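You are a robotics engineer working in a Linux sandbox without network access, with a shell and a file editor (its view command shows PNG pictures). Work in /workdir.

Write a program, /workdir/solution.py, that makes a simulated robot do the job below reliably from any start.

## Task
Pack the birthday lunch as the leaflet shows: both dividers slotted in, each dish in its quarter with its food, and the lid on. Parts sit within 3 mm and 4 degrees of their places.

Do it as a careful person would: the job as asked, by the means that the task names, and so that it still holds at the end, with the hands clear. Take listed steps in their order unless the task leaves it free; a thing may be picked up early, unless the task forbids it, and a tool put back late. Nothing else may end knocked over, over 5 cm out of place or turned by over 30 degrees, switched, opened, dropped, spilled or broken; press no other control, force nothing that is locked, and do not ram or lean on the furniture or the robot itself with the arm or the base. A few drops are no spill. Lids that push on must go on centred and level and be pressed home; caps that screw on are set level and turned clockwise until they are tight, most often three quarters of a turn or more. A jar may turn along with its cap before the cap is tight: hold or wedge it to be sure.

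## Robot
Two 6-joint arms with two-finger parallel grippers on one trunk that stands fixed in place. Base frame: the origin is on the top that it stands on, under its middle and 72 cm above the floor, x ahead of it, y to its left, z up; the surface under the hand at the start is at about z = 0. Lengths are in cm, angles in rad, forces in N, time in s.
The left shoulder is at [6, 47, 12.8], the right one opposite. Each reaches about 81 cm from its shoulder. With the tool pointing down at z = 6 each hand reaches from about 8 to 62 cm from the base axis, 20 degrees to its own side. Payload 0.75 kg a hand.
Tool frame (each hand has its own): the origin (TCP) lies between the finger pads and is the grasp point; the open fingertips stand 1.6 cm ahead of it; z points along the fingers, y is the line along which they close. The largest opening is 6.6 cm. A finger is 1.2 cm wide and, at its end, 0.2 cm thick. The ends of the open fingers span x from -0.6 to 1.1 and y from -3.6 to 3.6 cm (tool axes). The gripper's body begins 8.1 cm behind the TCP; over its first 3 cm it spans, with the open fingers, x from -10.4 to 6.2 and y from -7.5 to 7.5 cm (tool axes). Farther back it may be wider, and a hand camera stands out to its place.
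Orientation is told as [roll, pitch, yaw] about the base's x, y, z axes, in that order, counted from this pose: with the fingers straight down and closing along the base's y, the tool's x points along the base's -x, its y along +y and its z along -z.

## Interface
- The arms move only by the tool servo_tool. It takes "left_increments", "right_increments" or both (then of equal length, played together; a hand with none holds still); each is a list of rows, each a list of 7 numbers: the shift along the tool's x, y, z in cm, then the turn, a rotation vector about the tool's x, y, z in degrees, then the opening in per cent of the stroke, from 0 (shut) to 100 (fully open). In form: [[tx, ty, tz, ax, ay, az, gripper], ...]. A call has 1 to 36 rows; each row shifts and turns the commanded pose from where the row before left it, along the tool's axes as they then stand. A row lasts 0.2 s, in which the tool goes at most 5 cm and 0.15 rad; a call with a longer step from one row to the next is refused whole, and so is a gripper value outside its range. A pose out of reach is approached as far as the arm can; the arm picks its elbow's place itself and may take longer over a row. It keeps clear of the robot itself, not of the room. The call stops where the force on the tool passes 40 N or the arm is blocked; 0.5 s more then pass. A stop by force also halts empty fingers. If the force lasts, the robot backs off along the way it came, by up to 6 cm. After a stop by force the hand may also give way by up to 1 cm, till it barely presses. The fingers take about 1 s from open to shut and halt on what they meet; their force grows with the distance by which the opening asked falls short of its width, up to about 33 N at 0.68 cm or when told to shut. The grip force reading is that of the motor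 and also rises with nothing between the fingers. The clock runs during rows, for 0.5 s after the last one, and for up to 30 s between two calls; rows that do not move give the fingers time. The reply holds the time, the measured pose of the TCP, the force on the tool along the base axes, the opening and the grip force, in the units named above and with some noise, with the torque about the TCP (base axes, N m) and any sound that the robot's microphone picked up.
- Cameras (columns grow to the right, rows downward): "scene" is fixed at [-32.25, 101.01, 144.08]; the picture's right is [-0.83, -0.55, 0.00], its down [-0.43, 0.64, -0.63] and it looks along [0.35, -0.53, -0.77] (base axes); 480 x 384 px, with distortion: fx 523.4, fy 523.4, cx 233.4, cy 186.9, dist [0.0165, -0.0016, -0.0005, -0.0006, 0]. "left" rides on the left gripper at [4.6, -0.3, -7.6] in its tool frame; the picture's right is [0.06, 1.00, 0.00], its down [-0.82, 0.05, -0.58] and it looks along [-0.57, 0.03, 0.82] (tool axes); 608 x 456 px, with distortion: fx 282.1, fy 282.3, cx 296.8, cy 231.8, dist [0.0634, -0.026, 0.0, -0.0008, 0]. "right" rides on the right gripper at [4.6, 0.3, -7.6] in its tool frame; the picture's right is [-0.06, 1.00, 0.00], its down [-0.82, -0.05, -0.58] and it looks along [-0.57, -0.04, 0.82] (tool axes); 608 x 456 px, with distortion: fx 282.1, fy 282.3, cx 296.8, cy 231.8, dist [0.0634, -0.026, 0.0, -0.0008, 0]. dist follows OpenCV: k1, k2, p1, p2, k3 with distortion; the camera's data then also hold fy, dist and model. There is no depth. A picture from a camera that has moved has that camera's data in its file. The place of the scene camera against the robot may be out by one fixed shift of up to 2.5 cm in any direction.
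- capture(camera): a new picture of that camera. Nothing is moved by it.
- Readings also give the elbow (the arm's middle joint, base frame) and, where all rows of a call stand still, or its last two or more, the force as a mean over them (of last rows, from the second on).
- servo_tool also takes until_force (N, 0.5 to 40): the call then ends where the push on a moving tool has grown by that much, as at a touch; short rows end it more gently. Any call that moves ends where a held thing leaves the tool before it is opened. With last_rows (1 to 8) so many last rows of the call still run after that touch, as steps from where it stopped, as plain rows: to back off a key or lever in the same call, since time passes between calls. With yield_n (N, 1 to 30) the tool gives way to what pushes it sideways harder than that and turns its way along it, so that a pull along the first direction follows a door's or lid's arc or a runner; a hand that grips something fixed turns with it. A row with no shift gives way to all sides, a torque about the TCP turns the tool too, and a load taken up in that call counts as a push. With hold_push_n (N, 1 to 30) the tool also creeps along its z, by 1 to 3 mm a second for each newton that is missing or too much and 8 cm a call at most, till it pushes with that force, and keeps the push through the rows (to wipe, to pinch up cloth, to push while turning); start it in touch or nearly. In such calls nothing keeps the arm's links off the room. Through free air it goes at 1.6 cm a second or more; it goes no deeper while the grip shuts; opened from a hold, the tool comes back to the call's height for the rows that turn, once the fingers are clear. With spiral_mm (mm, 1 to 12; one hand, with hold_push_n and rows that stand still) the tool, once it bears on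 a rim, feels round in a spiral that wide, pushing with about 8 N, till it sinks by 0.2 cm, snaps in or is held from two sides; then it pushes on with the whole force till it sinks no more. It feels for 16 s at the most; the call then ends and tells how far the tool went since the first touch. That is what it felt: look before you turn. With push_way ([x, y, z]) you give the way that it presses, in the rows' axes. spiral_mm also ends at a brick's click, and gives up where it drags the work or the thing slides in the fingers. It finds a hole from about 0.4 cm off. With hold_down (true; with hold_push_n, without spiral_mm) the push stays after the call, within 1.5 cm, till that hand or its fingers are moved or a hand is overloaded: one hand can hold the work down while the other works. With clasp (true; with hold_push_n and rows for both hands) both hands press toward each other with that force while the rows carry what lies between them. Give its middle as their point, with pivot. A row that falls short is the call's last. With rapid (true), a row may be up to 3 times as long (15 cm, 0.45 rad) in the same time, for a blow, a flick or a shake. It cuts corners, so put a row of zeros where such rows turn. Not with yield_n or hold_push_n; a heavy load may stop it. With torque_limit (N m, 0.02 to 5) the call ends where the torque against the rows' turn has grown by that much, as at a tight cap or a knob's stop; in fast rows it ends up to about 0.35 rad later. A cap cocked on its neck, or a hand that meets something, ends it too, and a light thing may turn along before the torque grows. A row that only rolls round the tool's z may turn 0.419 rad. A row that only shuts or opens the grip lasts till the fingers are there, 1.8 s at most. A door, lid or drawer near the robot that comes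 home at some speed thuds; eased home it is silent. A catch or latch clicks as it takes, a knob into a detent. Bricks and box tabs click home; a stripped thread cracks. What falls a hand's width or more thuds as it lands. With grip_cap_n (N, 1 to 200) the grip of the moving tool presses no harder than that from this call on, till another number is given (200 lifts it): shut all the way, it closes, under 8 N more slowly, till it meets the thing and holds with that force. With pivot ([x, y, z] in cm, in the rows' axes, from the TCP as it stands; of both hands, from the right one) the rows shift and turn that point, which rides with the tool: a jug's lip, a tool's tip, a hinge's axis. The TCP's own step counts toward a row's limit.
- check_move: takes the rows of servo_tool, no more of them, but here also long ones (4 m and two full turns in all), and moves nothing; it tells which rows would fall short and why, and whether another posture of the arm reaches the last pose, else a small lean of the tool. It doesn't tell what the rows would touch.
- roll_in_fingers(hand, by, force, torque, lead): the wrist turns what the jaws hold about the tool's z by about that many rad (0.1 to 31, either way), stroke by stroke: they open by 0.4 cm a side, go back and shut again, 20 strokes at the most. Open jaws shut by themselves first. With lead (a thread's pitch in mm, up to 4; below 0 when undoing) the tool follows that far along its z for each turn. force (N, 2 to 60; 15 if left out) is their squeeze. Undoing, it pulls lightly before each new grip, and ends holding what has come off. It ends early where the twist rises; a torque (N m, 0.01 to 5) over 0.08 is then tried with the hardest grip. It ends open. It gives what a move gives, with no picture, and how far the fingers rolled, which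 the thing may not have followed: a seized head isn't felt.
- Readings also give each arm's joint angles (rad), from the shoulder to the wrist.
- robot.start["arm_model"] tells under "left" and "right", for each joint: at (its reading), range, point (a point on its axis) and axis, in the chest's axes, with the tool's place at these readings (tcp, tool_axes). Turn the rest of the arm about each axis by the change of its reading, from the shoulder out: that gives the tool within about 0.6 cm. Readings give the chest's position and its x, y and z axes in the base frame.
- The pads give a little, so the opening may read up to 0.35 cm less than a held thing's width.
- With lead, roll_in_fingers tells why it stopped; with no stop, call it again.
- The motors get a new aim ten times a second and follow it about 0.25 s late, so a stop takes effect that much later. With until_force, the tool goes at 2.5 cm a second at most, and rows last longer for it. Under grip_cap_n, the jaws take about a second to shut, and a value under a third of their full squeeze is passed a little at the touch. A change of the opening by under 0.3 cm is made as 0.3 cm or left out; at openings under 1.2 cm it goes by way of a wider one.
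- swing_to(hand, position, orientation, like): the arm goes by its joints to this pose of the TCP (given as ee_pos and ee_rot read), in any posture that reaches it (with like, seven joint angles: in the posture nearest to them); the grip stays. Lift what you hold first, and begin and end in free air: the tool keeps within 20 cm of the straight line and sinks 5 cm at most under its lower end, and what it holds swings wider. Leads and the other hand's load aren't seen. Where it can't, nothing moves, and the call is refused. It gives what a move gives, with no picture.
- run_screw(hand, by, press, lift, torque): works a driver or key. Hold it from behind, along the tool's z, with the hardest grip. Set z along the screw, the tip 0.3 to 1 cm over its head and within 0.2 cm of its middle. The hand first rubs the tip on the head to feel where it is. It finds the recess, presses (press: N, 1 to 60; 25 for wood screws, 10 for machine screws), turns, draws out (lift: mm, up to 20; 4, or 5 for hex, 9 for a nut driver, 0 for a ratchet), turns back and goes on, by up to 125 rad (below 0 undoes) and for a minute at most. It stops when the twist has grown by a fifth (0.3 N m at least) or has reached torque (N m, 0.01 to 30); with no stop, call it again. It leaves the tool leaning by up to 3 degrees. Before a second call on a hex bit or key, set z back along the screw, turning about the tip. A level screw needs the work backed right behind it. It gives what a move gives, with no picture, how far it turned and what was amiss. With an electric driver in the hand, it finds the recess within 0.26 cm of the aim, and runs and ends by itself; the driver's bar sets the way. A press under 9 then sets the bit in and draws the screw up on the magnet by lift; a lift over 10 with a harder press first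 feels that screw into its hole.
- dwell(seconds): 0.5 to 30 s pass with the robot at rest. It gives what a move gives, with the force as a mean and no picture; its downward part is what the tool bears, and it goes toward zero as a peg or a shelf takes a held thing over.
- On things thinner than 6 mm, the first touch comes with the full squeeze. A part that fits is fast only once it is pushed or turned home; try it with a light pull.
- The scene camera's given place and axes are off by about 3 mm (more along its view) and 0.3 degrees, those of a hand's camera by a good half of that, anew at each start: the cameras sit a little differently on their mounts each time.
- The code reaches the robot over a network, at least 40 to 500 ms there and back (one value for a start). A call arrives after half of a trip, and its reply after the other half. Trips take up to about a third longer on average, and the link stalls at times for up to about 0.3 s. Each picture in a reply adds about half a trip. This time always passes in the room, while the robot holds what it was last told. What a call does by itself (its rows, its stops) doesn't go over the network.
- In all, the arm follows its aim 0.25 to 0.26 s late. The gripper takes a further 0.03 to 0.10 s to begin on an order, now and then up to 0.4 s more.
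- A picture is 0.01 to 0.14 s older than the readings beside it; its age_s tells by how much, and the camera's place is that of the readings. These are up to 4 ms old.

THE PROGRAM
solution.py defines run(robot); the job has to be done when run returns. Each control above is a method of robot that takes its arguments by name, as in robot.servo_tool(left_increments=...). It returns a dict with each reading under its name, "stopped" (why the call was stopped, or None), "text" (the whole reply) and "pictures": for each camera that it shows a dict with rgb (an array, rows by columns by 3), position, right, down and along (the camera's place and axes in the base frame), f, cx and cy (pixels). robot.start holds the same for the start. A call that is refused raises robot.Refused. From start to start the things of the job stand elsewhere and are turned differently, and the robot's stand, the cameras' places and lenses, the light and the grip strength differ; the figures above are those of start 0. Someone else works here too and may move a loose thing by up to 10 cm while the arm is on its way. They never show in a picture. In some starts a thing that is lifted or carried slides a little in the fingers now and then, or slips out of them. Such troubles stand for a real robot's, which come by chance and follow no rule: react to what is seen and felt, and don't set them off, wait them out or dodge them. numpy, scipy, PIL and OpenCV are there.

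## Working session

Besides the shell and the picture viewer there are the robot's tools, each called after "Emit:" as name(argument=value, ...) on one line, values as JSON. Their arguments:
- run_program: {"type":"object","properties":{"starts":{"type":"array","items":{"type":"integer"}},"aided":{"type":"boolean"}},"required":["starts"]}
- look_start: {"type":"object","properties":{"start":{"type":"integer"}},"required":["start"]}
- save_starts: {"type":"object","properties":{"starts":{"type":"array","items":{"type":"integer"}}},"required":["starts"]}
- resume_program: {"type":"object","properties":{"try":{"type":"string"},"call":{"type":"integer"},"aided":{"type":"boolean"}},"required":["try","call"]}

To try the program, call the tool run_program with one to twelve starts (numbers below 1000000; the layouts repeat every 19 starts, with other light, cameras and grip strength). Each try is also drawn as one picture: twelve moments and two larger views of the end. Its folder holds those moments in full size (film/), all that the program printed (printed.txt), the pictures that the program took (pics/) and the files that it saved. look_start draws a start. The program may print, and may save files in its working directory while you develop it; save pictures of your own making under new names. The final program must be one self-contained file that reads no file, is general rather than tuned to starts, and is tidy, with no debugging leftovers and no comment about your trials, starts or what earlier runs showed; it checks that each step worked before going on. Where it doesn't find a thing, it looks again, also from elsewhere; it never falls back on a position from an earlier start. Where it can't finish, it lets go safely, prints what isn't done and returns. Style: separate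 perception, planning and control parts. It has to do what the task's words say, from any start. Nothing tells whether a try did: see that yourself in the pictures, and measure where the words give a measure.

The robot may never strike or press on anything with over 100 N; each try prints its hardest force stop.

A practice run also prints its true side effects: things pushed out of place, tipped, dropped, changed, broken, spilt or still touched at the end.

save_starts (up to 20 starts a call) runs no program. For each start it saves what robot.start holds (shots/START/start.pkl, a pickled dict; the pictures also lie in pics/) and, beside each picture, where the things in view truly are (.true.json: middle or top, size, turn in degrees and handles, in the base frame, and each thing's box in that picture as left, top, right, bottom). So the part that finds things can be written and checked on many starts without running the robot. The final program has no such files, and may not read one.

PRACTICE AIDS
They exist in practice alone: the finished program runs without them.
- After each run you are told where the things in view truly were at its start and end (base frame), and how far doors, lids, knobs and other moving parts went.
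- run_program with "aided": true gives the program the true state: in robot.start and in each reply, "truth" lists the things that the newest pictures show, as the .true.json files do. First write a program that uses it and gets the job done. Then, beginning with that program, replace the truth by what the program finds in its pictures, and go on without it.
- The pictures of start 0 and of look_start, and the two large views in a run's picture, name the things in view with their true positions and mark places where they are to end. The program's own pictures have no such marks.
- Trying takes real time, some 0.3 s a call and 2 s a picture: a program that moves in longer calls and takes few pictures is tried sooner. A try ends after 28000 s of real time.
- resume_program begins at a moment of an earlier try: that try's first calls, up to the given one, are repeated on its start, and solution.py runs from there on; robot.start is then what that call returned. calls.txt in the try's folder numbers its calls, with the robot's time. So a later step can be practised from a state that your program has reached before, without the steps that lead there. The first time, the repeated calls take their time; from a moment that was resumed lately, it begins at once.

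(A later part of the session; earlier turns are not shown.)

```bash
cd /workdir && cat src/e_fit.py dev.py sm.py build.sh ed.py
```

```text
def silhouette(view, place, pieces, spacing=3.0):
    """Points on the outline of some convex pieces, spacing px apart, with their pixels and normals."""
    def flat(points):
        return (points[:, :2] - view.eye[:2]) / np.maximum(view.eye[2] - points[:, 2:], 0.1)

    loops, found = [], []
    for piece in pieces:
        points = apply(place, piece)
        order = cv2.convexHull(flat(points).astype(np.float32), returnPoints=False)[:, 0]
        loops.append(points[np.r_[order, order[0]]])
    for loop in loops:
        marks = np.r_[0, np.cumsum(length(np.diff(flat(loop), axis=0)))]
        count = int(np.clip(marks[-1] * view.focal[0] / spacing, 8, 500))
        along = np.interp((np.arange(count) + 0.5) / count * marks[-1], marks, np.arange(len(marks)))
        index = np.minimum(along.astype(int), len(loop) - 2)
        tangents = np.diff(loop, axis=0)[index]
        points = loop[index] + (along - index)[:, None] * tangents
        free = np.ones(count, bool)
        for other in (flat(other) for other in loops if other is not loop):
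            inward = unit(np.diff(other, axis=0))[:, ::-1] * (-1, 1)
            free &= (flat(points) @ inward.T - (other[:-1] * inward).sum(1)).min(1) < 1e-3
        found.append(np.hstack([points, unit(tangents), points - loop[:-1].mean(0)])[free])
    points, tangents, outward = np.hsplit(np.vstack(found), 3)
    return points, *image_normals(view, points, tangents, outward)


def patch_edges(view, place, patch, reach, blocked):
    """Searches for a patch's outline. For each of its points in view: the point, its normal, how
    far off the edge was found, how far that is trusted, and the paint just inside and outside.
    Last, for all its points, whether they are in view."""
    points, pixels, normals = silhouette(view, place, patch.pieces)
    seen = view.sees(pixels + 3 * normals) & view.sees(pixels - 3 * normals)
    if patch.on_top:
        seen &= unit(view.eye - points) @ place[:3, 2] > 0.3
    if blocked and seen.any():
        seen[seen] = ~blocked(points[seen], view.eye)
    points, pixels, normals = points[seen], pixels[seen], normals[seen]
    offsets, lines = search_lines(pixels, normals, reach)
    strength = length(slope(view.sample(view.rgb, lines)))
    paint = view.sample(view.paint(patch.paints), lines)
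    inside, outside = (uniform_filter1d(paint, 5, axis=1, mode="nearest")[:, np.clip(
        np.arange(len(offsets)) + shift, 0, len(offsets) - 1)] for shift in (-5, 5))
    contrast = np.maximum(inside - outside, 0) + (0.12 if reach < 4 else 0)
    merit = contrast * np.sqrt(strength) * (strength > 2.5) / (1 + (offsets / (reach + 1)) ** 2)
    offset, merit = best_peaks(offsets, strength, merit, view.sees(lines))
    middle = len(offsets) // 2
    return points, normals, offset, np.clip(merit - 0.15, 0, 1), inside[:, middle], outside[:, middle], seen


@dataclass
class Sighting:
    place: np.ndarray
    score: float      # 0 to 1: how well edges and paints bear the place out
    seen: float       # the share of the outline that was in view


def evenly(normals):
    """Weights by which each side of an outline counts about the same, be it long or short."""
    facing = (normals @ normals.T > 0.87).sum(1)
    return 16 / (facing + 6)


# Further unknowns of a fit: how far two pictures disagree (x, y), and how much blur widens an outline (px).
NUISANCES = (0.04, 0.04, 0.4)


def fit(kind, views, guess, spread, reaches=(8, 5, 3, 2, 2), blocked=None, frame=None):
    """The pose near a guess that fits the pictures best. The spread tells how far the guess may be
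    off: three shifts and three turns in a frame, by default the base's axes at the thing's middle."""
    frame = pose(apply(guess, kind.middle)) if frame is None else frame
    axes = block_diag(frame[:3, :3], frame[:3, :3], np.eye(3))
    prior = axes @ np.diag(np.r_[spread, NUISANCES] ** -2) @ axes.T
    in_frame, state = inverse(frame) @ guess, np.zeros(9)
    sides = 2 * np.arange(len(views)) - len(views) + 1
    for reach in reaches:
        moved, found = nudged(frame, state[:6]), []
        for (view, side), patch in itertools.product(zip(views, sides), kind.patches):
            if patch.paints or reach < 4:
                place = shifted(moved @ in_frame, side * np.r_[state[6:8], 0])
                points, normals, *edges = patch_edges(view, place, patch, reach, blocked)
                rows = edge_jacobian(view, points, normals, moved[:3, 3])
                rows = np.c_[rows, side * rows[:, :2], np.ones(len(rows))]
                found.append((rows, evenly(normals), np.full(len(rows), bool(patch.paints)), *edges))
        jacobian, weights, painted, offset, trust, inside, outside, seen = map(np.concatenate, zip(*found))
        if np.count_nonzero(trust) < 12:
            return Sighting(guess, 0.0, seen.mean())
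        change, offset, noise = np.zeros(9), offset - state[8], max(1.2, reach / 2.5)
        for scale in np.geomspace(reach + 1, max(reach / 3, 1.2), 5):
            weighted = jacobian.T * trust * weights * robust(offset - jacobian @ change, scale) / noise ** 2
            change = np.linalg.solve(weighted @ jacobian + prior, weighted @ offset - prior @ state)
        state += change
    LAST[:] = state[2:]
    edges = np.average((trust > 0) * robust(offset - jacobian @ change, 2.0), weights=weights)
    paints = (inside - 0.5 * outside) @ (weights * painted) / max(weights @ painted, 1e-9)
    return Sighting(nudged(frame, state[:6]) @ in_frame, edges * np.sqrt(max(paints, 0)), seen.mean())
LAST=np.zeros(7)


def facing_by_marks(kind, views, place):
    """Of a pose and the same turned end for end, the one at which the lines on the top show."""
    shades = [view.rgb[..., 1:].mean(2) for view in views]
    ridges = [cv2.GaussianBlur(shade, (0, 0), 0.8) - cv2.GaussianBlur(shade, (0, 0), 2.5) for shade in shades]

    def evidence(option):
        total = 0.0
        for view, ridge in zip(views, ridges):
            nearby = [view.project(apply(option, kind.marks + (x, y, 0)))
                      for x, y in itertools.product((-0.06, 0, 0.06), repeat=2)]
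            total += max(np.mean(kind.mark_shade * np.clip(view.sample(ridge, pixels), -8, 8) * view.sees(pixels))
                         for pixels in nearby)
        return total

    return max((place, place @ flat_pose(0, 0, 0, np.pi)), key=evidence)


CELL = 0.35


def spot(kind, view, level, count=3, ignore=None):
    """Likely upright poses of a kind of thing on the given level, by its paints: (score, pose)."""
    xs = np.arange(2.0, 58.0, CELL)
    ys = view.eye[1] + np.arange(-42.0, 42.0, CELL)
    grid = np.stack([*np.meshgrid(xs, ys), np.zeros((len(ys), len(xs)))], -1)
    yaws = np.arange(0, kind.period - 1e-6, 9 * DEG if kind.solids[0].half[0] > 6 else 18 * DEG) if kind.period else [0]
    patches = [patch for patch in kind.patches if patch.paints]
    scores = np.zeros((len(yaws), len(ys), len(xs)), np.float32)
    for patch in patches:
        heights = np.vstack(patch.pieces)[:, 2]
        points = grid + (level + 0.75 * heights.max() + 0.25 * heights.min()) * UP
        pixels = view.project(points)
        seen = view.sees(pixels) & ~(ignore(points) if ignore else np.False_)
        evidence = ((view.sample(view.paint(patch.paints), pixels) - 0.35) * seen).astype(np.float32)
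        for k, yaw in enumerate(yaws):
            scores[k] += cv2.filter2D(evidence, -1, stencil(patch, yaw), borderType=cv2.BORDER_CONSTANT) / len(patches)
    best, found = scores.max(0), []
    for _ in range(count):
        row, column = np.unravel_index(best.argmax(), best.shape)
        place = flat_pose(xs[column], ys[row], level, yaws[scores[:, row, column].argmax()])
        found.append((float(best[row, column]), place))
        best[length(grid[..., :2] - place[:2, 3]) < 2.4] = -1
    return found


def stencil(patch, yaw):
    """Weights that add up the evidence on a patch's plan, less that on a band round it."""
    half = int(length(np.vstack(patch.pieces)[:, :2]).max() / CELL) + 5
    plan = np.zeros((2 * half + 1, 2 * half + 1), np.uint8)
    for piece in patch.pieces:
        cells = apply(flat_pose(0, 0, 0, yaw), piece)[:, :2] / CELL + half
        cv2.fillConvexPoly(plan, cv2.convexHull(np.round(16 * cells).astype(np.int32)), 1, shift=4)
    distance = cv2.distanceTransform(1 - plan, cv2.DIST_L2, 3)
    band = (distance > 1) & (distance < 4.5)
    return (plan / plan.sum() - band / band.sum()).astype(np.float32)




# ---------------- development wrapper
import pickle,time,traceback
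np.set_printoptions(precision=2,suppress=True,linewidth=200)
NAMES={'long divider':'long divider','short divider':'short divider','blue dish':'blue oblong dish','green dish':'green oblong dish','white dish':'white round dish','pink dish':'pink round dish','salmon':'grilled salmon piece','omelette':'omelette slice','pumpkin':'simmered pumpkin piece','rice':'moulded rice','lid':'lacquer lid'}
LOG=[]; EV=open('events.txt','w')
class Proxy:
    def __init__(s,robot): s.r=robot; s.start=robot.start; s.Refused=robot.Refused; s.n=0; s.f=open('texts.txt','w'); s.truth=None; s.t=0
    def __getattr__(s,name):
        def call(**k):
            out=getattr(s.r,name)(**k); s.n+=1; s.t=out.get('time',s.t)
            if out.get('truth'): s.truth=out['truth']
            lines=[l for l in out['text'].split('\n') if not l.startswith(('left_','right_','chest','time'))]
            h='left' if 'left_increments' in k or k.get('hand')=='left' or k.get('camera')=='left' else 'right'
            s.f.write(f"{s.n} {name} {h} t={out.get('time')} pos={out.get(h+'_ee_pos')} F={out.get(h+'_ft_force')} w={out.get(h+'_grip_width')} ff={out.get(h+'_finger_force')} | {' '.join(lines)[:400]}\n"); s.f.flush()
            return out
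        return call
def ev(*a): print(PX.n,*a,file=EV,flush=True)
def ps(T): return 'None' if T is None else f"({T[0,3]:.2f} {T[1,3]:.2f} {T[2,3]:.2f} y{yaw_of(T)/DEG:.1f} t{tilt_of(T)/DEG:.1f})"
def tru(thing,near):
    c=[t for t in PX.truth or [] if t['name']==NAMES[thing.name]]
    if not c or near is None: return ''
    t=min(c,key=lambda t:length(np.array(t['centre'])-near[:3,3])); return f"true({t['centre'][0]} {t['centre'][1]} {t['foot_top_z'][0]} y{t['yaw']} t{t['tilt']})"
def wrapm(cls,name,after):
    f=getattr(cls,name)
    def g(self,*a,**k):
        r=f(self,*a,**k); after(self,r,*a,**k); return r
    setattr(cls,name,g)
def _look(self,v):
    LOG.append(dict(n=PX.n,hand=v.hand,q=v.q,f=v.focal,c=v.centre,dist=v.dist,width=v.width,view=v,truth=PX.truth,case=PK.world.case.copy(),load=PK.load and PK.load.thing.name,held=PK.load and PK.load.held,
      things=[(t.name,t.place,t.packed,t.trust) for t in PK.world.things]))
    if len(LOG)>14: _strip(LOG[-15])
def _strip(l):
    v=l.pop('view',None)
    if v is not None: l.update(tool=v.tool.copy(),mount=v.mount.copy())
wrapm(Arm,'look',_look)
wrapm(World,'register',lambda s,r,v:ev('  rim',r,ps(s.case)) if not r or VERBOSE else None)
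wrapm(World,'locate',lambda s,r,t,vs:ev('locate',t.name,vs[0].hand[0],r and f"{r.score:.2f}/{r.seen:.2f} {ps(r.place)} {tru(t,r.place)}"))
wrapm(World,'locate_seated',lambda s,r,t,vs:ev('seated',t.name,vs[0].hand[0],r and f"{r.score:.2f}/{r.seen:.2f} {ps(r.place)} {tru(t,r.place)}"))
wrapm(Packer,'press_home',lambda s,r,p,v:ev('  pressed',ps(s.arm.tool@s.load.resting),s.arm.force,s.arm.reading['stopped']))
_cf=World.confirm
def _confirm(s,t,v,d):
    a=s.place(t); r=_cf(s,t,v,d); ev('  confirm',f'{r.score:.2f}/{r.seen:.2f}',(step_between(a,t.place)*[1,1,1,57.3,57.3,57.3])[[0,1,2,5]])
World.confirm=_confirm
_st=Packer.steady
def _steady(s,p,**k):
    n=PX.n; r=_st(s,p,**k)
    if not r or k.get('tries',10)>=10: ev('  steady',r,PX.n-n,step_between(p,s.arm.tool@s.load.resting)*[1,1,1,57.3,57.3,57.3])
Packer.steady=_steady
wrapm(Packer,'is_home',lambda s,r,t,lim:t.packed is not None and ev('  home',r,s.world.miss(t)*[1,1,57.3,57.3],ps(t.packed)))
wrapm(Packer,'take',lambda s,r,t,l:ev('  took',l.hand[0],'goal' if l.to_goal else 'relay',f"cost {l.cost:.1f} pitch {np.degrees(np.arccos(min(1,-l.hold[2,2]))):.0f} w {s.arm.width}"))
_sih=seen_in_hand
def seen_in_hand(kind,view,held,*a,**k):
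    r=_sih(kind,view,held,*a,**k); h,sc=r.place,r.score; m=pose(kind.middle); ev('  inhand',f'{sc:.2f}',step_between(held@m,h@m)*[1,1,1,57.3,57.3,57.3],tru(PK.load.thing,view.tool@h),ps(view.tool@h) if PX.truth else ''); return r
_print=print
def print(*a,**k):
    _print(*a,**k)
    if 'file' not in k: ev('!!',*a)
VERBOSE=False
def main(pk):
    try: pk.work(); _print('packed')
    except Trouble as e: print('STOPPED',e)
    finally: pk.finish()
def run(robot):
    global PX,PK
    PX=Proxy(robot); PK=Packer(PX)
    try: main(PK)
    except Exception: _print(traceback.format_exc()[-900:]); ev(traceback.format_exc())
    finally:
        for l in LOG: _strip(l)
        pickle.dump(LOG,open('log.pkl','wb')); _print('calls',PX.n,'t',PX.t)
# compact summary of runs: sm.py <run prefix> [full]
import sys,glob,re
for d in sorted(glob.glob(f'/workdir/runs/{sys.argv[1]}*')):
    ev=open(d+'/events.txt').read().split('\n'); out=[]; last=None; seq=''
    for l in ev:
        m=re.match(r'(\d+) (locate|seated) (.*?) [lr] ',l)
        if m and m[3]!=last: last=m[3]; seq+=f" |{m[1]} {last.split()[0][:5]} "
        m=re.match(r'\d+ +took (\w) (\w+)',l)
        if m: seq+=m[1].upper() if m[2]=='goal' else m[1]
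        m=re.match(r'\d+ +home (\w+) \[(.*?)\]',l)
        if m: v=[float(x) for x in m[2].split()]; seq+=f"{'' if m[1]=='True' else 'x'}({100*v[0]:.0f}{','+format(v[2],'.1f') if v[2]>1.5 else ''})"
        if '!!' in l or 'Error' in l: out.append(l[:150]); seq+='!'
    print(d.split('/')[-1],seq); print('   '+'\n   '.join(out[:12])) if out else None
#!/bin/bash
# usage: build.sh [extra files...]
cd /workdir; cat src/[a-y]_*.py "$@" > solution.py
def sub(p,*pairs):
    p=p if '/' in p else '/workdir/src/'+p; s=open(p).read()
    for a,b in zip(pairs[::2],pairs[1::2]):
        assert a in s,(p,a); s=s.replace(a,b)
    open(p,'w').write(s)
def cut(p,a,b,new):
    p=p if '/' in p else '/workdir/src/'+p; s=open(p).read(); i=s.index(a); j=s.index(b,i) if b else len(s); open(p,'w').write(s[:i]+new+s[j:])
```

```bash
cd /workdir && cat src/c_view.py src/d_calib.py src/f_kin.py; cat t_plan.py; ls runs | tail -30; df -h /workdir | tail -1
```

```text
# =====================================================================================
# Perception
# =====================================================================================

# One finger in the tool frame, with the jaws shut: its two convex pieces, and three
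# straight edges by which the camera's mount is measured.
FINGERTIP = 1.6
PAD = np.array([0.33, 0, 1.15])
FINGER_PIECES = (
    np.array([[.85, 0, 1.65], [-.2, 0, 1.6], [.85, .32, 1.65], [2.1, .5, -4.1], [2.05, 2.6, -4.1],
              [-2.7, .7, -5.5], [-2.7, 2.8, -5.5]]),
    np.array([[2.1, .5, -4.1], [2.1, 2.75, -4.1], [2.7, .55, -4.7], [2.7, 2.75, -4.7], [2.9, .6, -5.4],
              [2.9, 2.8, -5.4], [2.1, .7, -6.2], [2.1, 2.8, -6.2], [-2.7, .7, -5.5], [-2.7, 2.8, -5.5]]))
FINGER_EDGES = (((-.359, .066, 1.0), (-1.771, .449, -3.0), 30),
                ((.946, .548, 1.0), (1.658, 1.905, -2.4), 30),
                ((.2, .004, 1.601), (.7, .02, 1.64), 6))


def on_finger(points, side, width):
    return (np.asarray(points) + (0, width / 2, 0)) * (1, side, 1)


class View:
    """A hand camera's picture, with the arm's joints, tool pose and opening when it was taken."""

    def __init__(self, picture, hand, q, tool, mount, width):
        self.rgb = np.asarray(picture["rgb"], np.float32)
        self.focal = np.array([picture["f"], picture.get("fy", picture["f"])])
        self.centre = np.array([picture["cx"], picture["cy"]])
        self.dist = np.asarray(picture.get("dist", np.zeros(5)), float)
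        self.hand, self.q, self.tool, self.width, self.painted = hand, q, tool, width, {}
        self.remount(mount)

    def remount(self, mount):
        """Sets the camera's pose in the tool frame."""
        self.mount = mount
        self.hidden = self.finger_mask()

    @property
    def camera(self):
        return self.tool @ self.mount

    @property
    def eye(self):
        return self.camera[:3, 3]

    def lens(self, points):
        """Pixels of points that are given in the camera's frame."""
        xy = points[..., :2] / np.maximum(points[..., 2:], 0.05)
        x, y = xy[..., 0], xy[..., 1]
        k1, k2, p1, p2, k3 = self.dist
        r2 = np.minimum(x * x + y * y, 2.2)
        gain = 1 + r2 * (k1 + r2 * (k2 + r2 * k3))
        bent = np.stack([x * gain + 2 * p1 * x * y + p2 * (r2 + 2 * x * x),
                         y * gain + p1 * (r2 + 2 * y * y) + 2 * p2 * x * y], -1)
        return bent * self.focal + self.centre

    def project(self, points):
        return self.lens(apply(inverse(self.camera), points))

    def on_level(self, pixels, z):
        """Where the rays through the pixels meet the level z."""
        matrix = np.array([[self.focal[0], 0, self.centre[0]], [0, self.focal[1], self.centre[1]], [0, 0, 1]])
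        xy = cv2.undistortPoints(np.asarray(pixels, float).reshape(-1, 1, 2), matrix, self.dist)[:, 0]
        rays = np.c_[xy, np.ones(len(xy))] @ self.camera[:3, :3].T
        return self.eye + rays * ((z - self.eye[2]) / np.minimum(rays[:, 2], -0.02))[:, None]

    def hide(self, points):
        """Leaves the hull of some points out of what is looked at."""
        self.hidden = self.hidden | cv2.dilate(self.hull_mask(points), np.ones((9, 9), np.uint8))

    def hull_mask(self, points):
        """The pixels that the convex hull of some points covers."""
        mask = np.zeros(self.rgb.shape[:2], np.uint8)
        pixels = np.clip(self.project(points), -2e4, 2e4)
        cv2.fillConvexPoly(mask, cv2.convexHull(np.round(pixels).astype(np.int32)), 1)
        return mask

    def finger_mask(self):
        mask = np.zeros(self.rgb.shape[:2], np.uint8)
        for side, piece in itertools.product((1, -1), FINGER_PIECES):
            mask |= self.hull_mask(apply(self.tool, on_finger(piece, side, self.width)))
        return cv2.dilate(mask, np.ones((5, 5), np.uint8))

    def sample(self, image, pixels):
        if image.ndim == 3:
            return np.stack([self.sample(image[..., k], pixels) for k in range(3)], -1)
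        return map_coordinates(image, [pixels[..., 1], pixels[..., 0]], order=1, mode="nearest")

    def paint(self, names):
        """For each pixel, how far (0 to 1) it shows one of these paints."""
        if names == LIT and names not in self.painted:
            shade = cv2.GaussianBlur(np.log(self.rgb[..., :2] + 12).sum(2), (0, 0), 0.7)
            self.painted[LIT] = np.clip(4 * cv2.morphologyEx(shade, cv2.MORPH_TOPHAT, np.ones((15, 15))), 0, 1)
        if names not in self.painted:
            hsv = cv2.cvtColor(cv2.GaussianBlur(self.rgb, (0, 0), 0.6) / 255, cv2.COLOR_RGB2HSV)
            hsv[..., 0] = (hsv[..., 0] + 70) % 360 - 70
            hsv[..., 2] /= np.percentile(hsv[..., 2][self.hidden == 0], 85)
            out = np.zeros(self.hidden.shape, np.float32)
            for name in names:
                *ranges, softness = PAINTS[name]
                low, high = np.array(ranges, np.float32).T
                margin = np.minimum(hsv - low, high - hsv) / np.float32([7, softness, 0.16])
                out += np.clip(margin + 0.5, 0, 1).prod(2)
            self.painted[names] = np.minimum(out, 1)
        return self.painted[names]

    def sees(self, pixels, hidden=None):
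        hidden = self.hidden if hidden is None else hidden
        return map_coordinates(hidden, [pixels[..., 1], pixels[..., 0]], order=0, cval=1) == 0


STEP_PX = 0.5


def search_lines(pixels, normals, reach):
    """Offsets along the normals, and the pixels that lie at them."""
    offsets = np.arange(-reach - 3, reach + 3.01, STEP_PX)
    return offsets, pixels[:, None] + offsets[None, :, None] * normals[:, None]


def slope(profiles):
    return gaussian_filter1d(profiles, 1.6, order=1, axis=1, mode="nearest") / STEP_PX


def best_peaks(offsets, strength, merit, seen):
    """On each line, the place and the merit of the best peak of strength."""
    peak = np.zeros(strength.shape, bool)
    peak[:, 4:-4] = ((strength[:, 1:-1] >= strength[:, :-2]) & (strength[:, 1:-1] > strength[:, 2:]))[:, 3:-3]
    merit = np.where(peak & (maximum_filter1d((~seen).astype(np.uint8), 7, axis=1) == 0), merit, 0)
    rows, k = np.arange(len(merit)), np.clip(merit.argmax(1), 1, len(offsets) - 2)
    a, b, c = strength[rows, k - 1], strength[rows, k], strength[rows, k + 1]
    fine = np.clip(0.5 * (a - c) / np.minimum(a - 2 * b + c, -1e-9), -1, 1)
    return offsets[k] + STEP_PX * fine, merit[rows, k]


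def image_normals(view, points, tangents, outward):
    """Pixels of edge points, and the picture's unit normals there that point outward."""
    pixels = view.project(points)
    along = view.project(points + 0.01 * tangents) - pixels
    normals = unit(np.c_[along[:, 1], -along[:, 0]])
    side = ((view.project(points + 0.01 * outward) - pixels) * normals).sum(1)
    return pixels, normals * np.where(side < 0, -1, 1)[:, None]


def edge_jacobian(view, points, normals, origin):
    """Shift of edge points along their normals (px) for a step of the body about origin."""
    pixels = view.project(points)
    by_shift = np.stack([((view.project(points + 1e-3 * axis) - pixels) * normals).sum(1) / 1e-3
                         for axis in np.eye(3)], 1)
    return np.hstack([by_shift, np.cross(points - origin, by_shift)])


def robust(residuals, scale):
    return 1 / (1 + (residuals / scale) ** 2) ** 2


def measure_mount(views):
    """The camera's true pose in the tool frame, from the fingers' edges in some pictures."""
    given, step = views[0].mount, np.zeros(6)
    prior = np.diag([1 / 0.25 ** 2] * 3 + [1 / 0.002 ** 2] * 3)
    ends = [(np.linspace(a, b, n), np.tile(np.subtract(b, a), (n, 1))) for a, b, n in FINGER_EDGES]
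    points, tangents = (np.vstack(part) for part in zip(*ends))
    for reach in (24, 14, 8, 4, 3, 3):
        found = []
        for view, side in itertools.product(views, (1, -1)):
            view.mount = inverse(nudged(pose(), step)) @ given
            world = apply(view.tool, on_finger(points, side, view.width))
            outward = world - apply(view.tool, on_finger([.3, .3, -1], side, view.width))
            along = (tangents * (1, side, 1)) @ view.tool[:3, :3].T
            pixels, normals = image_normals(view, world, along, outward)
            offsets, lines = search_lines(pixels, normals, reach)
            profiles = view.sample(view.rgb.mean(2), lines)
            rise = slope(profiles)
            dark_so_far = np.roll(np.maximum.accumulate(profiles, axis=1), 5, axis=1) < 100
            inside = view.sees(lines, np.zeros_like(view.hidden))
            offset, merit = best_peaks(offsets, rise, rise * dark_so_far, inside)
            jacobian = edge_jacobian(view, world, normals, view.tool[:3, 3])
            jacobian = jacobian @ np.kron(np.eye(2), view.tool[:3, :3])
            found.append(np.c_[jacobian, offset][merit > 8])
        found = np.vstack(found)
        jacobian, offset, change = found[:, :6], found[:, 6], np.zeros(6)
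        for scale in np.geomspace(reach, max(reach / 6, 0.7), 8):
            weights = robust(offset - jacobian @ change, scale)
            weighted = jacobian.T * weights
            change = np.linalg.solve(weighted @ jacobian + prior, weighted @ offset - prior @ step)
        step += change
    if weights.sum() < 40:
        raise Trouble("the fingers are not plain in the hand's pictures")
    return inverse(nudged(pose(), step)) @ given


def rim_points():
    """Points on the inner edge of the case's rim, their outward directions, and the axes of those."""
    for axis, side in itertools.product((0, 1), (1, -1)):
        outward, along = side * np.eye(3)[axis], np.eye(3)[1 - axis]
        for offset in np.arange(0.4 - CASE_INNER[1 - axis], CASE_INNER[1 - axis] - 0.39, 0.35):
            yield CASE_INNER[axis] * outward + offset * along + CASE_HEIGHT * UP, outward, axis


RIM_POINTS, RIM_OUTWARD, RIM_AXES = (np.array(column) for column in zip(*rim_points()))


class Calibration:
    """A Kalman filter for the errors of both arms' readings, together with the case's pose.

    An arm's errors are: joint offsets, joint sag under its weight, a shift of its base, a
    step at its tool, and a remainder that holds only near its present posture.
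    """

    SPREAD = np.r_[[0.02] * 3, [0.045] * 3, [0.002, 0.005, 0.005, 0.005], [0.1] * 3,
                   [0.12] * 3, [0.003] * 3, [0.04] * 3, [0.0022] * 3]
    SIZE = len(SPREAD)
    CASE = slice(2 * SIZE, 2 * SIZE + 3)

    def __init__(self, kinematics):
        self.kinematics = kinematics
        self.part = {hand: slice(i * self.SIZE, (i + 1) * self.SIZE) for i, hand in enumerate(kinematics)}
        self.state = np.zeros(2 * self.SIZE + 3)
        self.spread = np.diag(np.r_[self.SPREAD, self.SPREAD, 1, 1, 1] ** 2)

    @property
    def case(self):
        x, y, yaw = self.state[self.CASE]
        return flat_pose(x, y, 0, yaw)

    def tool(self, hand, q):
        """The true pose of a tool whose joints read q."""
        arm, errors = self.kinematics[hand], self.state[self.part[hand]]
        sag = np.r_[0, errors[6:10], 0] * arm.weight_torques(q)
        tool = shifted(arm.forward(q + errors[:6] + sag), errors[10:13])
        return nudged(tool @ nudged(pose(), errors[13:19]), errors[19:25])

    def sensitivity(self, hand, q):
        """The tool's step for a change of the state."""
        arm = self.kinematics[hand]
        joints = arm.jacobian(q + self.state[self.part[hand]][:6])
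        own_axes = np.kron(np.eye(2), self.tool(hand, q)[:3, :3])
        out = np.zeros((6, len(self.state)))
        out[:, self.part[hand]] = np.hstack(
            [joints, (joints * arm.weight_torques(q))[:, 1:5], np.eye(6)[:, :3], own_axes, np.eye(6)])
        return out

    def arm_moved(self, hand, joint_travel):
        local = np.arange(len(self.state))[self.part[hand]][-6:]
        keep = np.ones(len(self.state))
        keep[local] = 0.97 * np.exp(-joint_travel / 0.8)
        self.state *= keep
        self.spread *= np.outer(keep, keep)
        self.spread[local, local] += (1 - keep[local] ** 2) * self.SPREAD[-6:] ** 2

    def loosen_case(self, shift, spin, guess=None):
        """Allows for the case having moved."""
        self.spread[self.CASE, self.CASE] += np.diag([shift, shift, spin]) ** 2
        if guess is not None:
            self.state[self.CASE] = guess[0, 3], guess[1, 3], yaw_of(guess)

    def rim_jacobian(self, view, points, normals):
        """The shift of points of the rim in a picture for a change of the state."""
        out = -edge_jacobian(view, points, normals, view.tool[:3, 3]) @ self.sensitivity(view.hand, view.q)
        out[:, self.CASE] = edge_jacobian(view, points, normals, self.case[:3, 3])[:, [0, 1, 5]]
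        return out

    def fit_rim(self, view, directions):
        """Updates the filter from the case's rim in a picture. Tells whether the rim was there,
        and showed sides of at least so many directions."""
        start, prior = self.state.copy(), np.linalg.inv(self.spread)
        view.tool = self.tool(view.hand, view.q)
        points, normals, _, _, seen = rim_edges(view, self.case, 1)
        if seen.sum() < 20:
            return False
        jacobian = self.rim_jacobian(view, points[seen], normals[seen])
        doubt = np.sqrt(np.median(((jacobian @ self.spread) * jacobian).sum(1)))
        widest = np.clip(3 * doubt, 9, 50)
        for reach in (*np.geomspace(widest, 3, int(1.6 * np.log(widest))), 3):
            points, normals, offset, found, seen = rim_edges(view, self.case, reach)
            jacobian, offset = self.rim_jacobian(view, points[found], normals[found]), offset[found]
            change, noise = np.zeros(len(start)), max(1.2, reach / 4)
            for scale in np.geomspace(reach, max(reach / 5, 0.9), 8):
                weighted = jacobian.T * robust(offset - jacobian @ change, scale) / noise ** 2
                information = weighted @ jacobian + prior
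                change = np.linalg.solve(information, weighted @ offset - prior @ (self.state - start))
            self.state += change
            view.tool = self.tool(view.hand, view.q)
        self.spread = np.linalg.inv(information)
        good = np.bincount(RIM_AXES[found][np.abs(offset - jacobian @ change) < 1.0], minlength=2)
        due = np.bincount(RIM_AXES[seen], minlength=2)
        surprise = (self.state - start) @ prior @ (self.state - start)
        return (good.sum() > 0.5 * due.sum() and np.all(good > 0.3 * due - 4)
                and np.sum(good >= 12) >= directions and surprise < 45)

    def register(self, view, guesses):
        """Fits the rim where the case is thought to be, else near there, else at each of some
        guesses. Tells whether that worked; if not, all stays as it was."""
        state, spread = self.state.copy(), self.spread.copy()
        options = itertools.chain([(1, 0.01, 0.0005), (2, 0.6, 0.04)], ((2, 1.5, 0.1, guess) for guess in guesses))
        for directions, *loosening in options:
            self.loosen_case(*loosening)
            if self.fit_rim(view, directions):
                return True
            self.state, self.spread = state.copy(), spread.copy()
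            view.tool = self.tool(view.hand, view.q)
        return False


def rim_edges(view, case, reach):
    """Searches for the inner edge of the case's rim, where red meets black."""
    points, outward = apply(case, RIM_POINTS), RIM_OUTWARD @ case[:3, :3].T
    pixels, normals = image_normals(view, points, np.cross(UP, outward), outward)
    offsets, lines = search_lines(pixels, normals, reach)
    red, green = view.sample(view.rgb[..., 0], lines), view.sample(view.rgb[..., 1], lines)
    fall = -slope(red - green)
    purity = (red - green) / (red + 25)
    merit = (np.roll(purity, 5, axis=1) - np.roll(purity, -5, axis=1)) * (np.roll(purity, -5, axis=1) < 0.3)
    offset, merit = best_peaks(offsets, fall, merit * np.sqrt(np.maximum(fall, 0)), view.sees(lines))
    seen = view.sees(pixels + 4 * normals) & view.sees(pixels - 4 * normals)
    return points, normals, offset, merit > 0.35, seen


# =====================================================================================
# Planning
# =====================================================================================

class Kinematics:
    """The six joints of one arm, as the robot describes them."""

    def __init__(self, model, chest):
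        self.used = [i for i, axis in enumerate(model["axis"]) if any(axis)]
        self.at = np.array(model["at"])[self.used]
        self.limits = np.array(model["range"])[self.used]
        self.axes = unit(np.array(model["axis"])[self.used])
        self.points = np.array(model["point"])[self.used] + chest
        axes = Rotation.from_matrix(np.array(model["tool_axes"]).T).as_matrix()
        self.tool = pose(np.array(model["tcp"]) + chest, axes)
        self.shoulder = self.points[1]
        self.wrist_back = length(self.tool[:3, 3] - self.points[4])
        self.upper_arm = length(self.points[2] - self.points[1])
        self.forearm = length(self.points[4] - self.points[2])

    def chain(self, q):
        """The tool's pose, and the joints' axes and points."""
        link, axes, points = np.eye(4), np.zeros((6, 3)), np.zeros((6, 3))
        for j in range(6):
            axes[j], points[j] = link[:3, :3] @ self.axes[j], apply(link, self.points[j])
            spin = turn(self.axes[j] * (q[j] - self.at[j]))
            link = link @ pose(self.points[j] - spin @ self.points[j], spin)
        return link @ self.tool, axes, points

    def forward(self, q):
        return self.chain(q)[0]

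    def jacobian(self, q):
        tool, axes, points = self.chain(q)
        return np.vstack([np.cross(axes, tool[:3, 3] - points).T, axes.T])

    def weight_torques(self, q):
        """Rough torques (N m) of the arm's own weight about its joints."""
        tool, axes, points = self.chain(q)
        masses = np.array([0, 0.8, 0.32, 0.41, 0, 0.8])
        middles = (points + np.vstack([points[1:], tool[:3, 3]])) / 2
        levers = [masses[j:] @ (middles[j:] - points[j]) for j in range(6)]
        return (np.cross(levers, -0.0981 * UP) * axes).sum(1)

    def solve(self, target, q, forward):
        """Joint angles near q that bring the tool to the target."""
        q = np.array(q, float)
        for _ in range(30):
            error = step_between(forward(q), target)
            if length(error[:3]) < 2e-3 and length(error[3:]) < 5e-5:
                return q
            change = np.linalg.lstsq(self.jacobian(q), error, rcond=1e-5)[0]
            q += change * min(1, 0.4 / np.abs(change).max())
        raise Trouble("a pose is out of reach")

    def line(self, q, target, speed, forward):
        """Joint angles along a straight line to the target, speed cm apart. The hand turns about
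        the vertical, the way round that its wrist allows."""
        start = forward(q)
        short_way = wrap(np.arctan2(target[1, 1], target[0, 1]) - np.arctan2(start[1, 1], start[0, 1]))
        step = step_between(start, pose(target[:3, 3], turn(-short_way * UP) @ target[:3, :3]))
        for spin in (short_way, short_way - np.copysign(2 * np.pi, short_way)):
            count = int(max(length(step[:3]) / speed, (length(step[3:]) + abs(spin)) / 0.135)) + 1
            joints = [q]
            for share in np.arange(1, count + 1) / count:
                between = nudged(nudged(start, step * share), np.r_[0, 0, 0, 0, 0, spin * share])
                joints.append(self.solve(between, joints[-1], forward))
            joints = np.array(joints[1:])
            if np.all(joints > self.limits[:, 0] + 0.02) and np.all(joints < self.limits[:, 1] - 0.02):
                return joints
        raise Trouble("a move would take a joint past its limit")

    def refine(self, q, tool):
        """Read joint angles, made finer by the tool's read pose."""
        weights = np.array([100, 100, 100, 2000, 2000, 2000])
        jacobian = self.jacobian(q) * weights[:, None]
        error = step_between(self.forward(q), tool) * weights
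        return q + np.linalg.solve(jacobian.T @ jacobian + 100 ** 2 * np.eye(6), jacobian.T @ error)

    def strain(self, tools):
        """How awkward each of some poses is for the arm; infinite for those it cannot take."""
        wrist = tools[:, :3, 3] - self.wrist_back * tools[:, :3, 2] - self.shoulder
        stretch, radius = length(wrist), length(wrist[:, :2])
        at_wrist = (self.forearm ** 2 + stretch ** 2 - self.upper_arm ** 2) / (2 * self.forearm * stretch)
        slope = np.arctan2(wrist[:, 2], radius) - np.arccos(np.clip(at_wrist, -1, 1))
        forearm = np.c_[unit(wrist[:, :2]) * np.cos(slope)[:, None], np.sin(slope)]
        bend = np.arccos(np.clip((forearm * tools[:, :3, 2]).sum(1), -1, 1))
        roll = np.arccos(np.clip((unit(np.cross(forearm, tools[:, :3, 2])) * tools[:, :3, 1]).sum(1), -1, 1))
        spare = self.upper_arm + self.forearm - stretch
        margins = np.array([(spare - 1.3) / 4.5, (radius - 13.5) / 5, (bend - 0.3) / 0.3,
                            (self.limits[4, 1] - 0.12 - bend) / 0.3, (self.limits[5, 1] - 0.2 - roll) / 0.4])
        return np.where(margins.min(0) > 0, 2.5 * (np.maximum(1 - margins, 0) ** 2).sum(0), np.inf)


from t_spot import *
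import json
def world_of(n):
    st=pickle.load(open(f'shots/{n}/start.pkl','rb'))
    kin={h:Kinematics(st['arm_model'][h],np.array(st['chest position'])) for h in SIDES}; w=World(Calibration(kin))
    tr={}
    for f in sorted(glob.glob(f'shots/{n}/pics/*.true.json')):
        for t in json.load(open(f))['things']: tr[(t['name'],*t['centre'])]=t
    tr=list(tr.values()); C=tpose([t for t in tr if 'case' in t['name']][0]); w.calibration.loosen_case(0,0,C); w.case_known=True
    w.fixtures.append((Solid((10, 24), 32), pose((C[0,3]+18,C[1,3]+1,0),turn((0,28*DEG,0)))@pose((10,0,0))))
    for th in w.things:
        c=[t for t in tr if t['name']==NAMES[th.name]]
        if not c: print(n,'missing',th.name); continue
        t=c[0]; tr.remove(t); w.note(th,pose(t['centre'],turn(t['yaw']*DEG*UP)@turn((t['tilt']*DEG,0,0)))@pose(-th.kind.middle),.9)
    return w
if __name__=='__main__':
  for n in map(int,sys.argv[1:]):
    w=world_of(n); pl=Planner(w); out=[]; t0=time.time()
    for th in w.things:
        if th.place is None: continue
        s=th.name[:2]+':'
        for i in range(3):
            try: leg=pl.next_leg(th,'left')
            except Trouble as e: s+='FAIL'; break
            end=w.case@leg.end if leg.to_goal else leg.end
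            s+=f"{leg.hand[0]}{np.degrees(np.arccos(min(1,-leg.hold[2,2]))):.0f}({leg.cost:.0f})"; w.note(th,end,.9)
            if leg.to_goal: break
        w.note(th,w.case@th.goal,.9); out.append(s)
    print(n,f'y={w.case[1,3]:.0f}',*out,f'{time.time()-t0:.0f}s')
008_start11
009_start19
009_start20
009_start21
009_start22
009_start23
009_start26
009_start27
009_start28
009_start29
009_start31
009_start33
009_start34
010_start0
011_start19
012_start19
013_start19
014_start19
014_start24
016_start24
017_start24
018_start24
019_start24
020_start1
020_start19
020_start24
021_start1
021_start19
021_start2
021_start3
/dev/vda        252G  3.0G   79G   4% /
```

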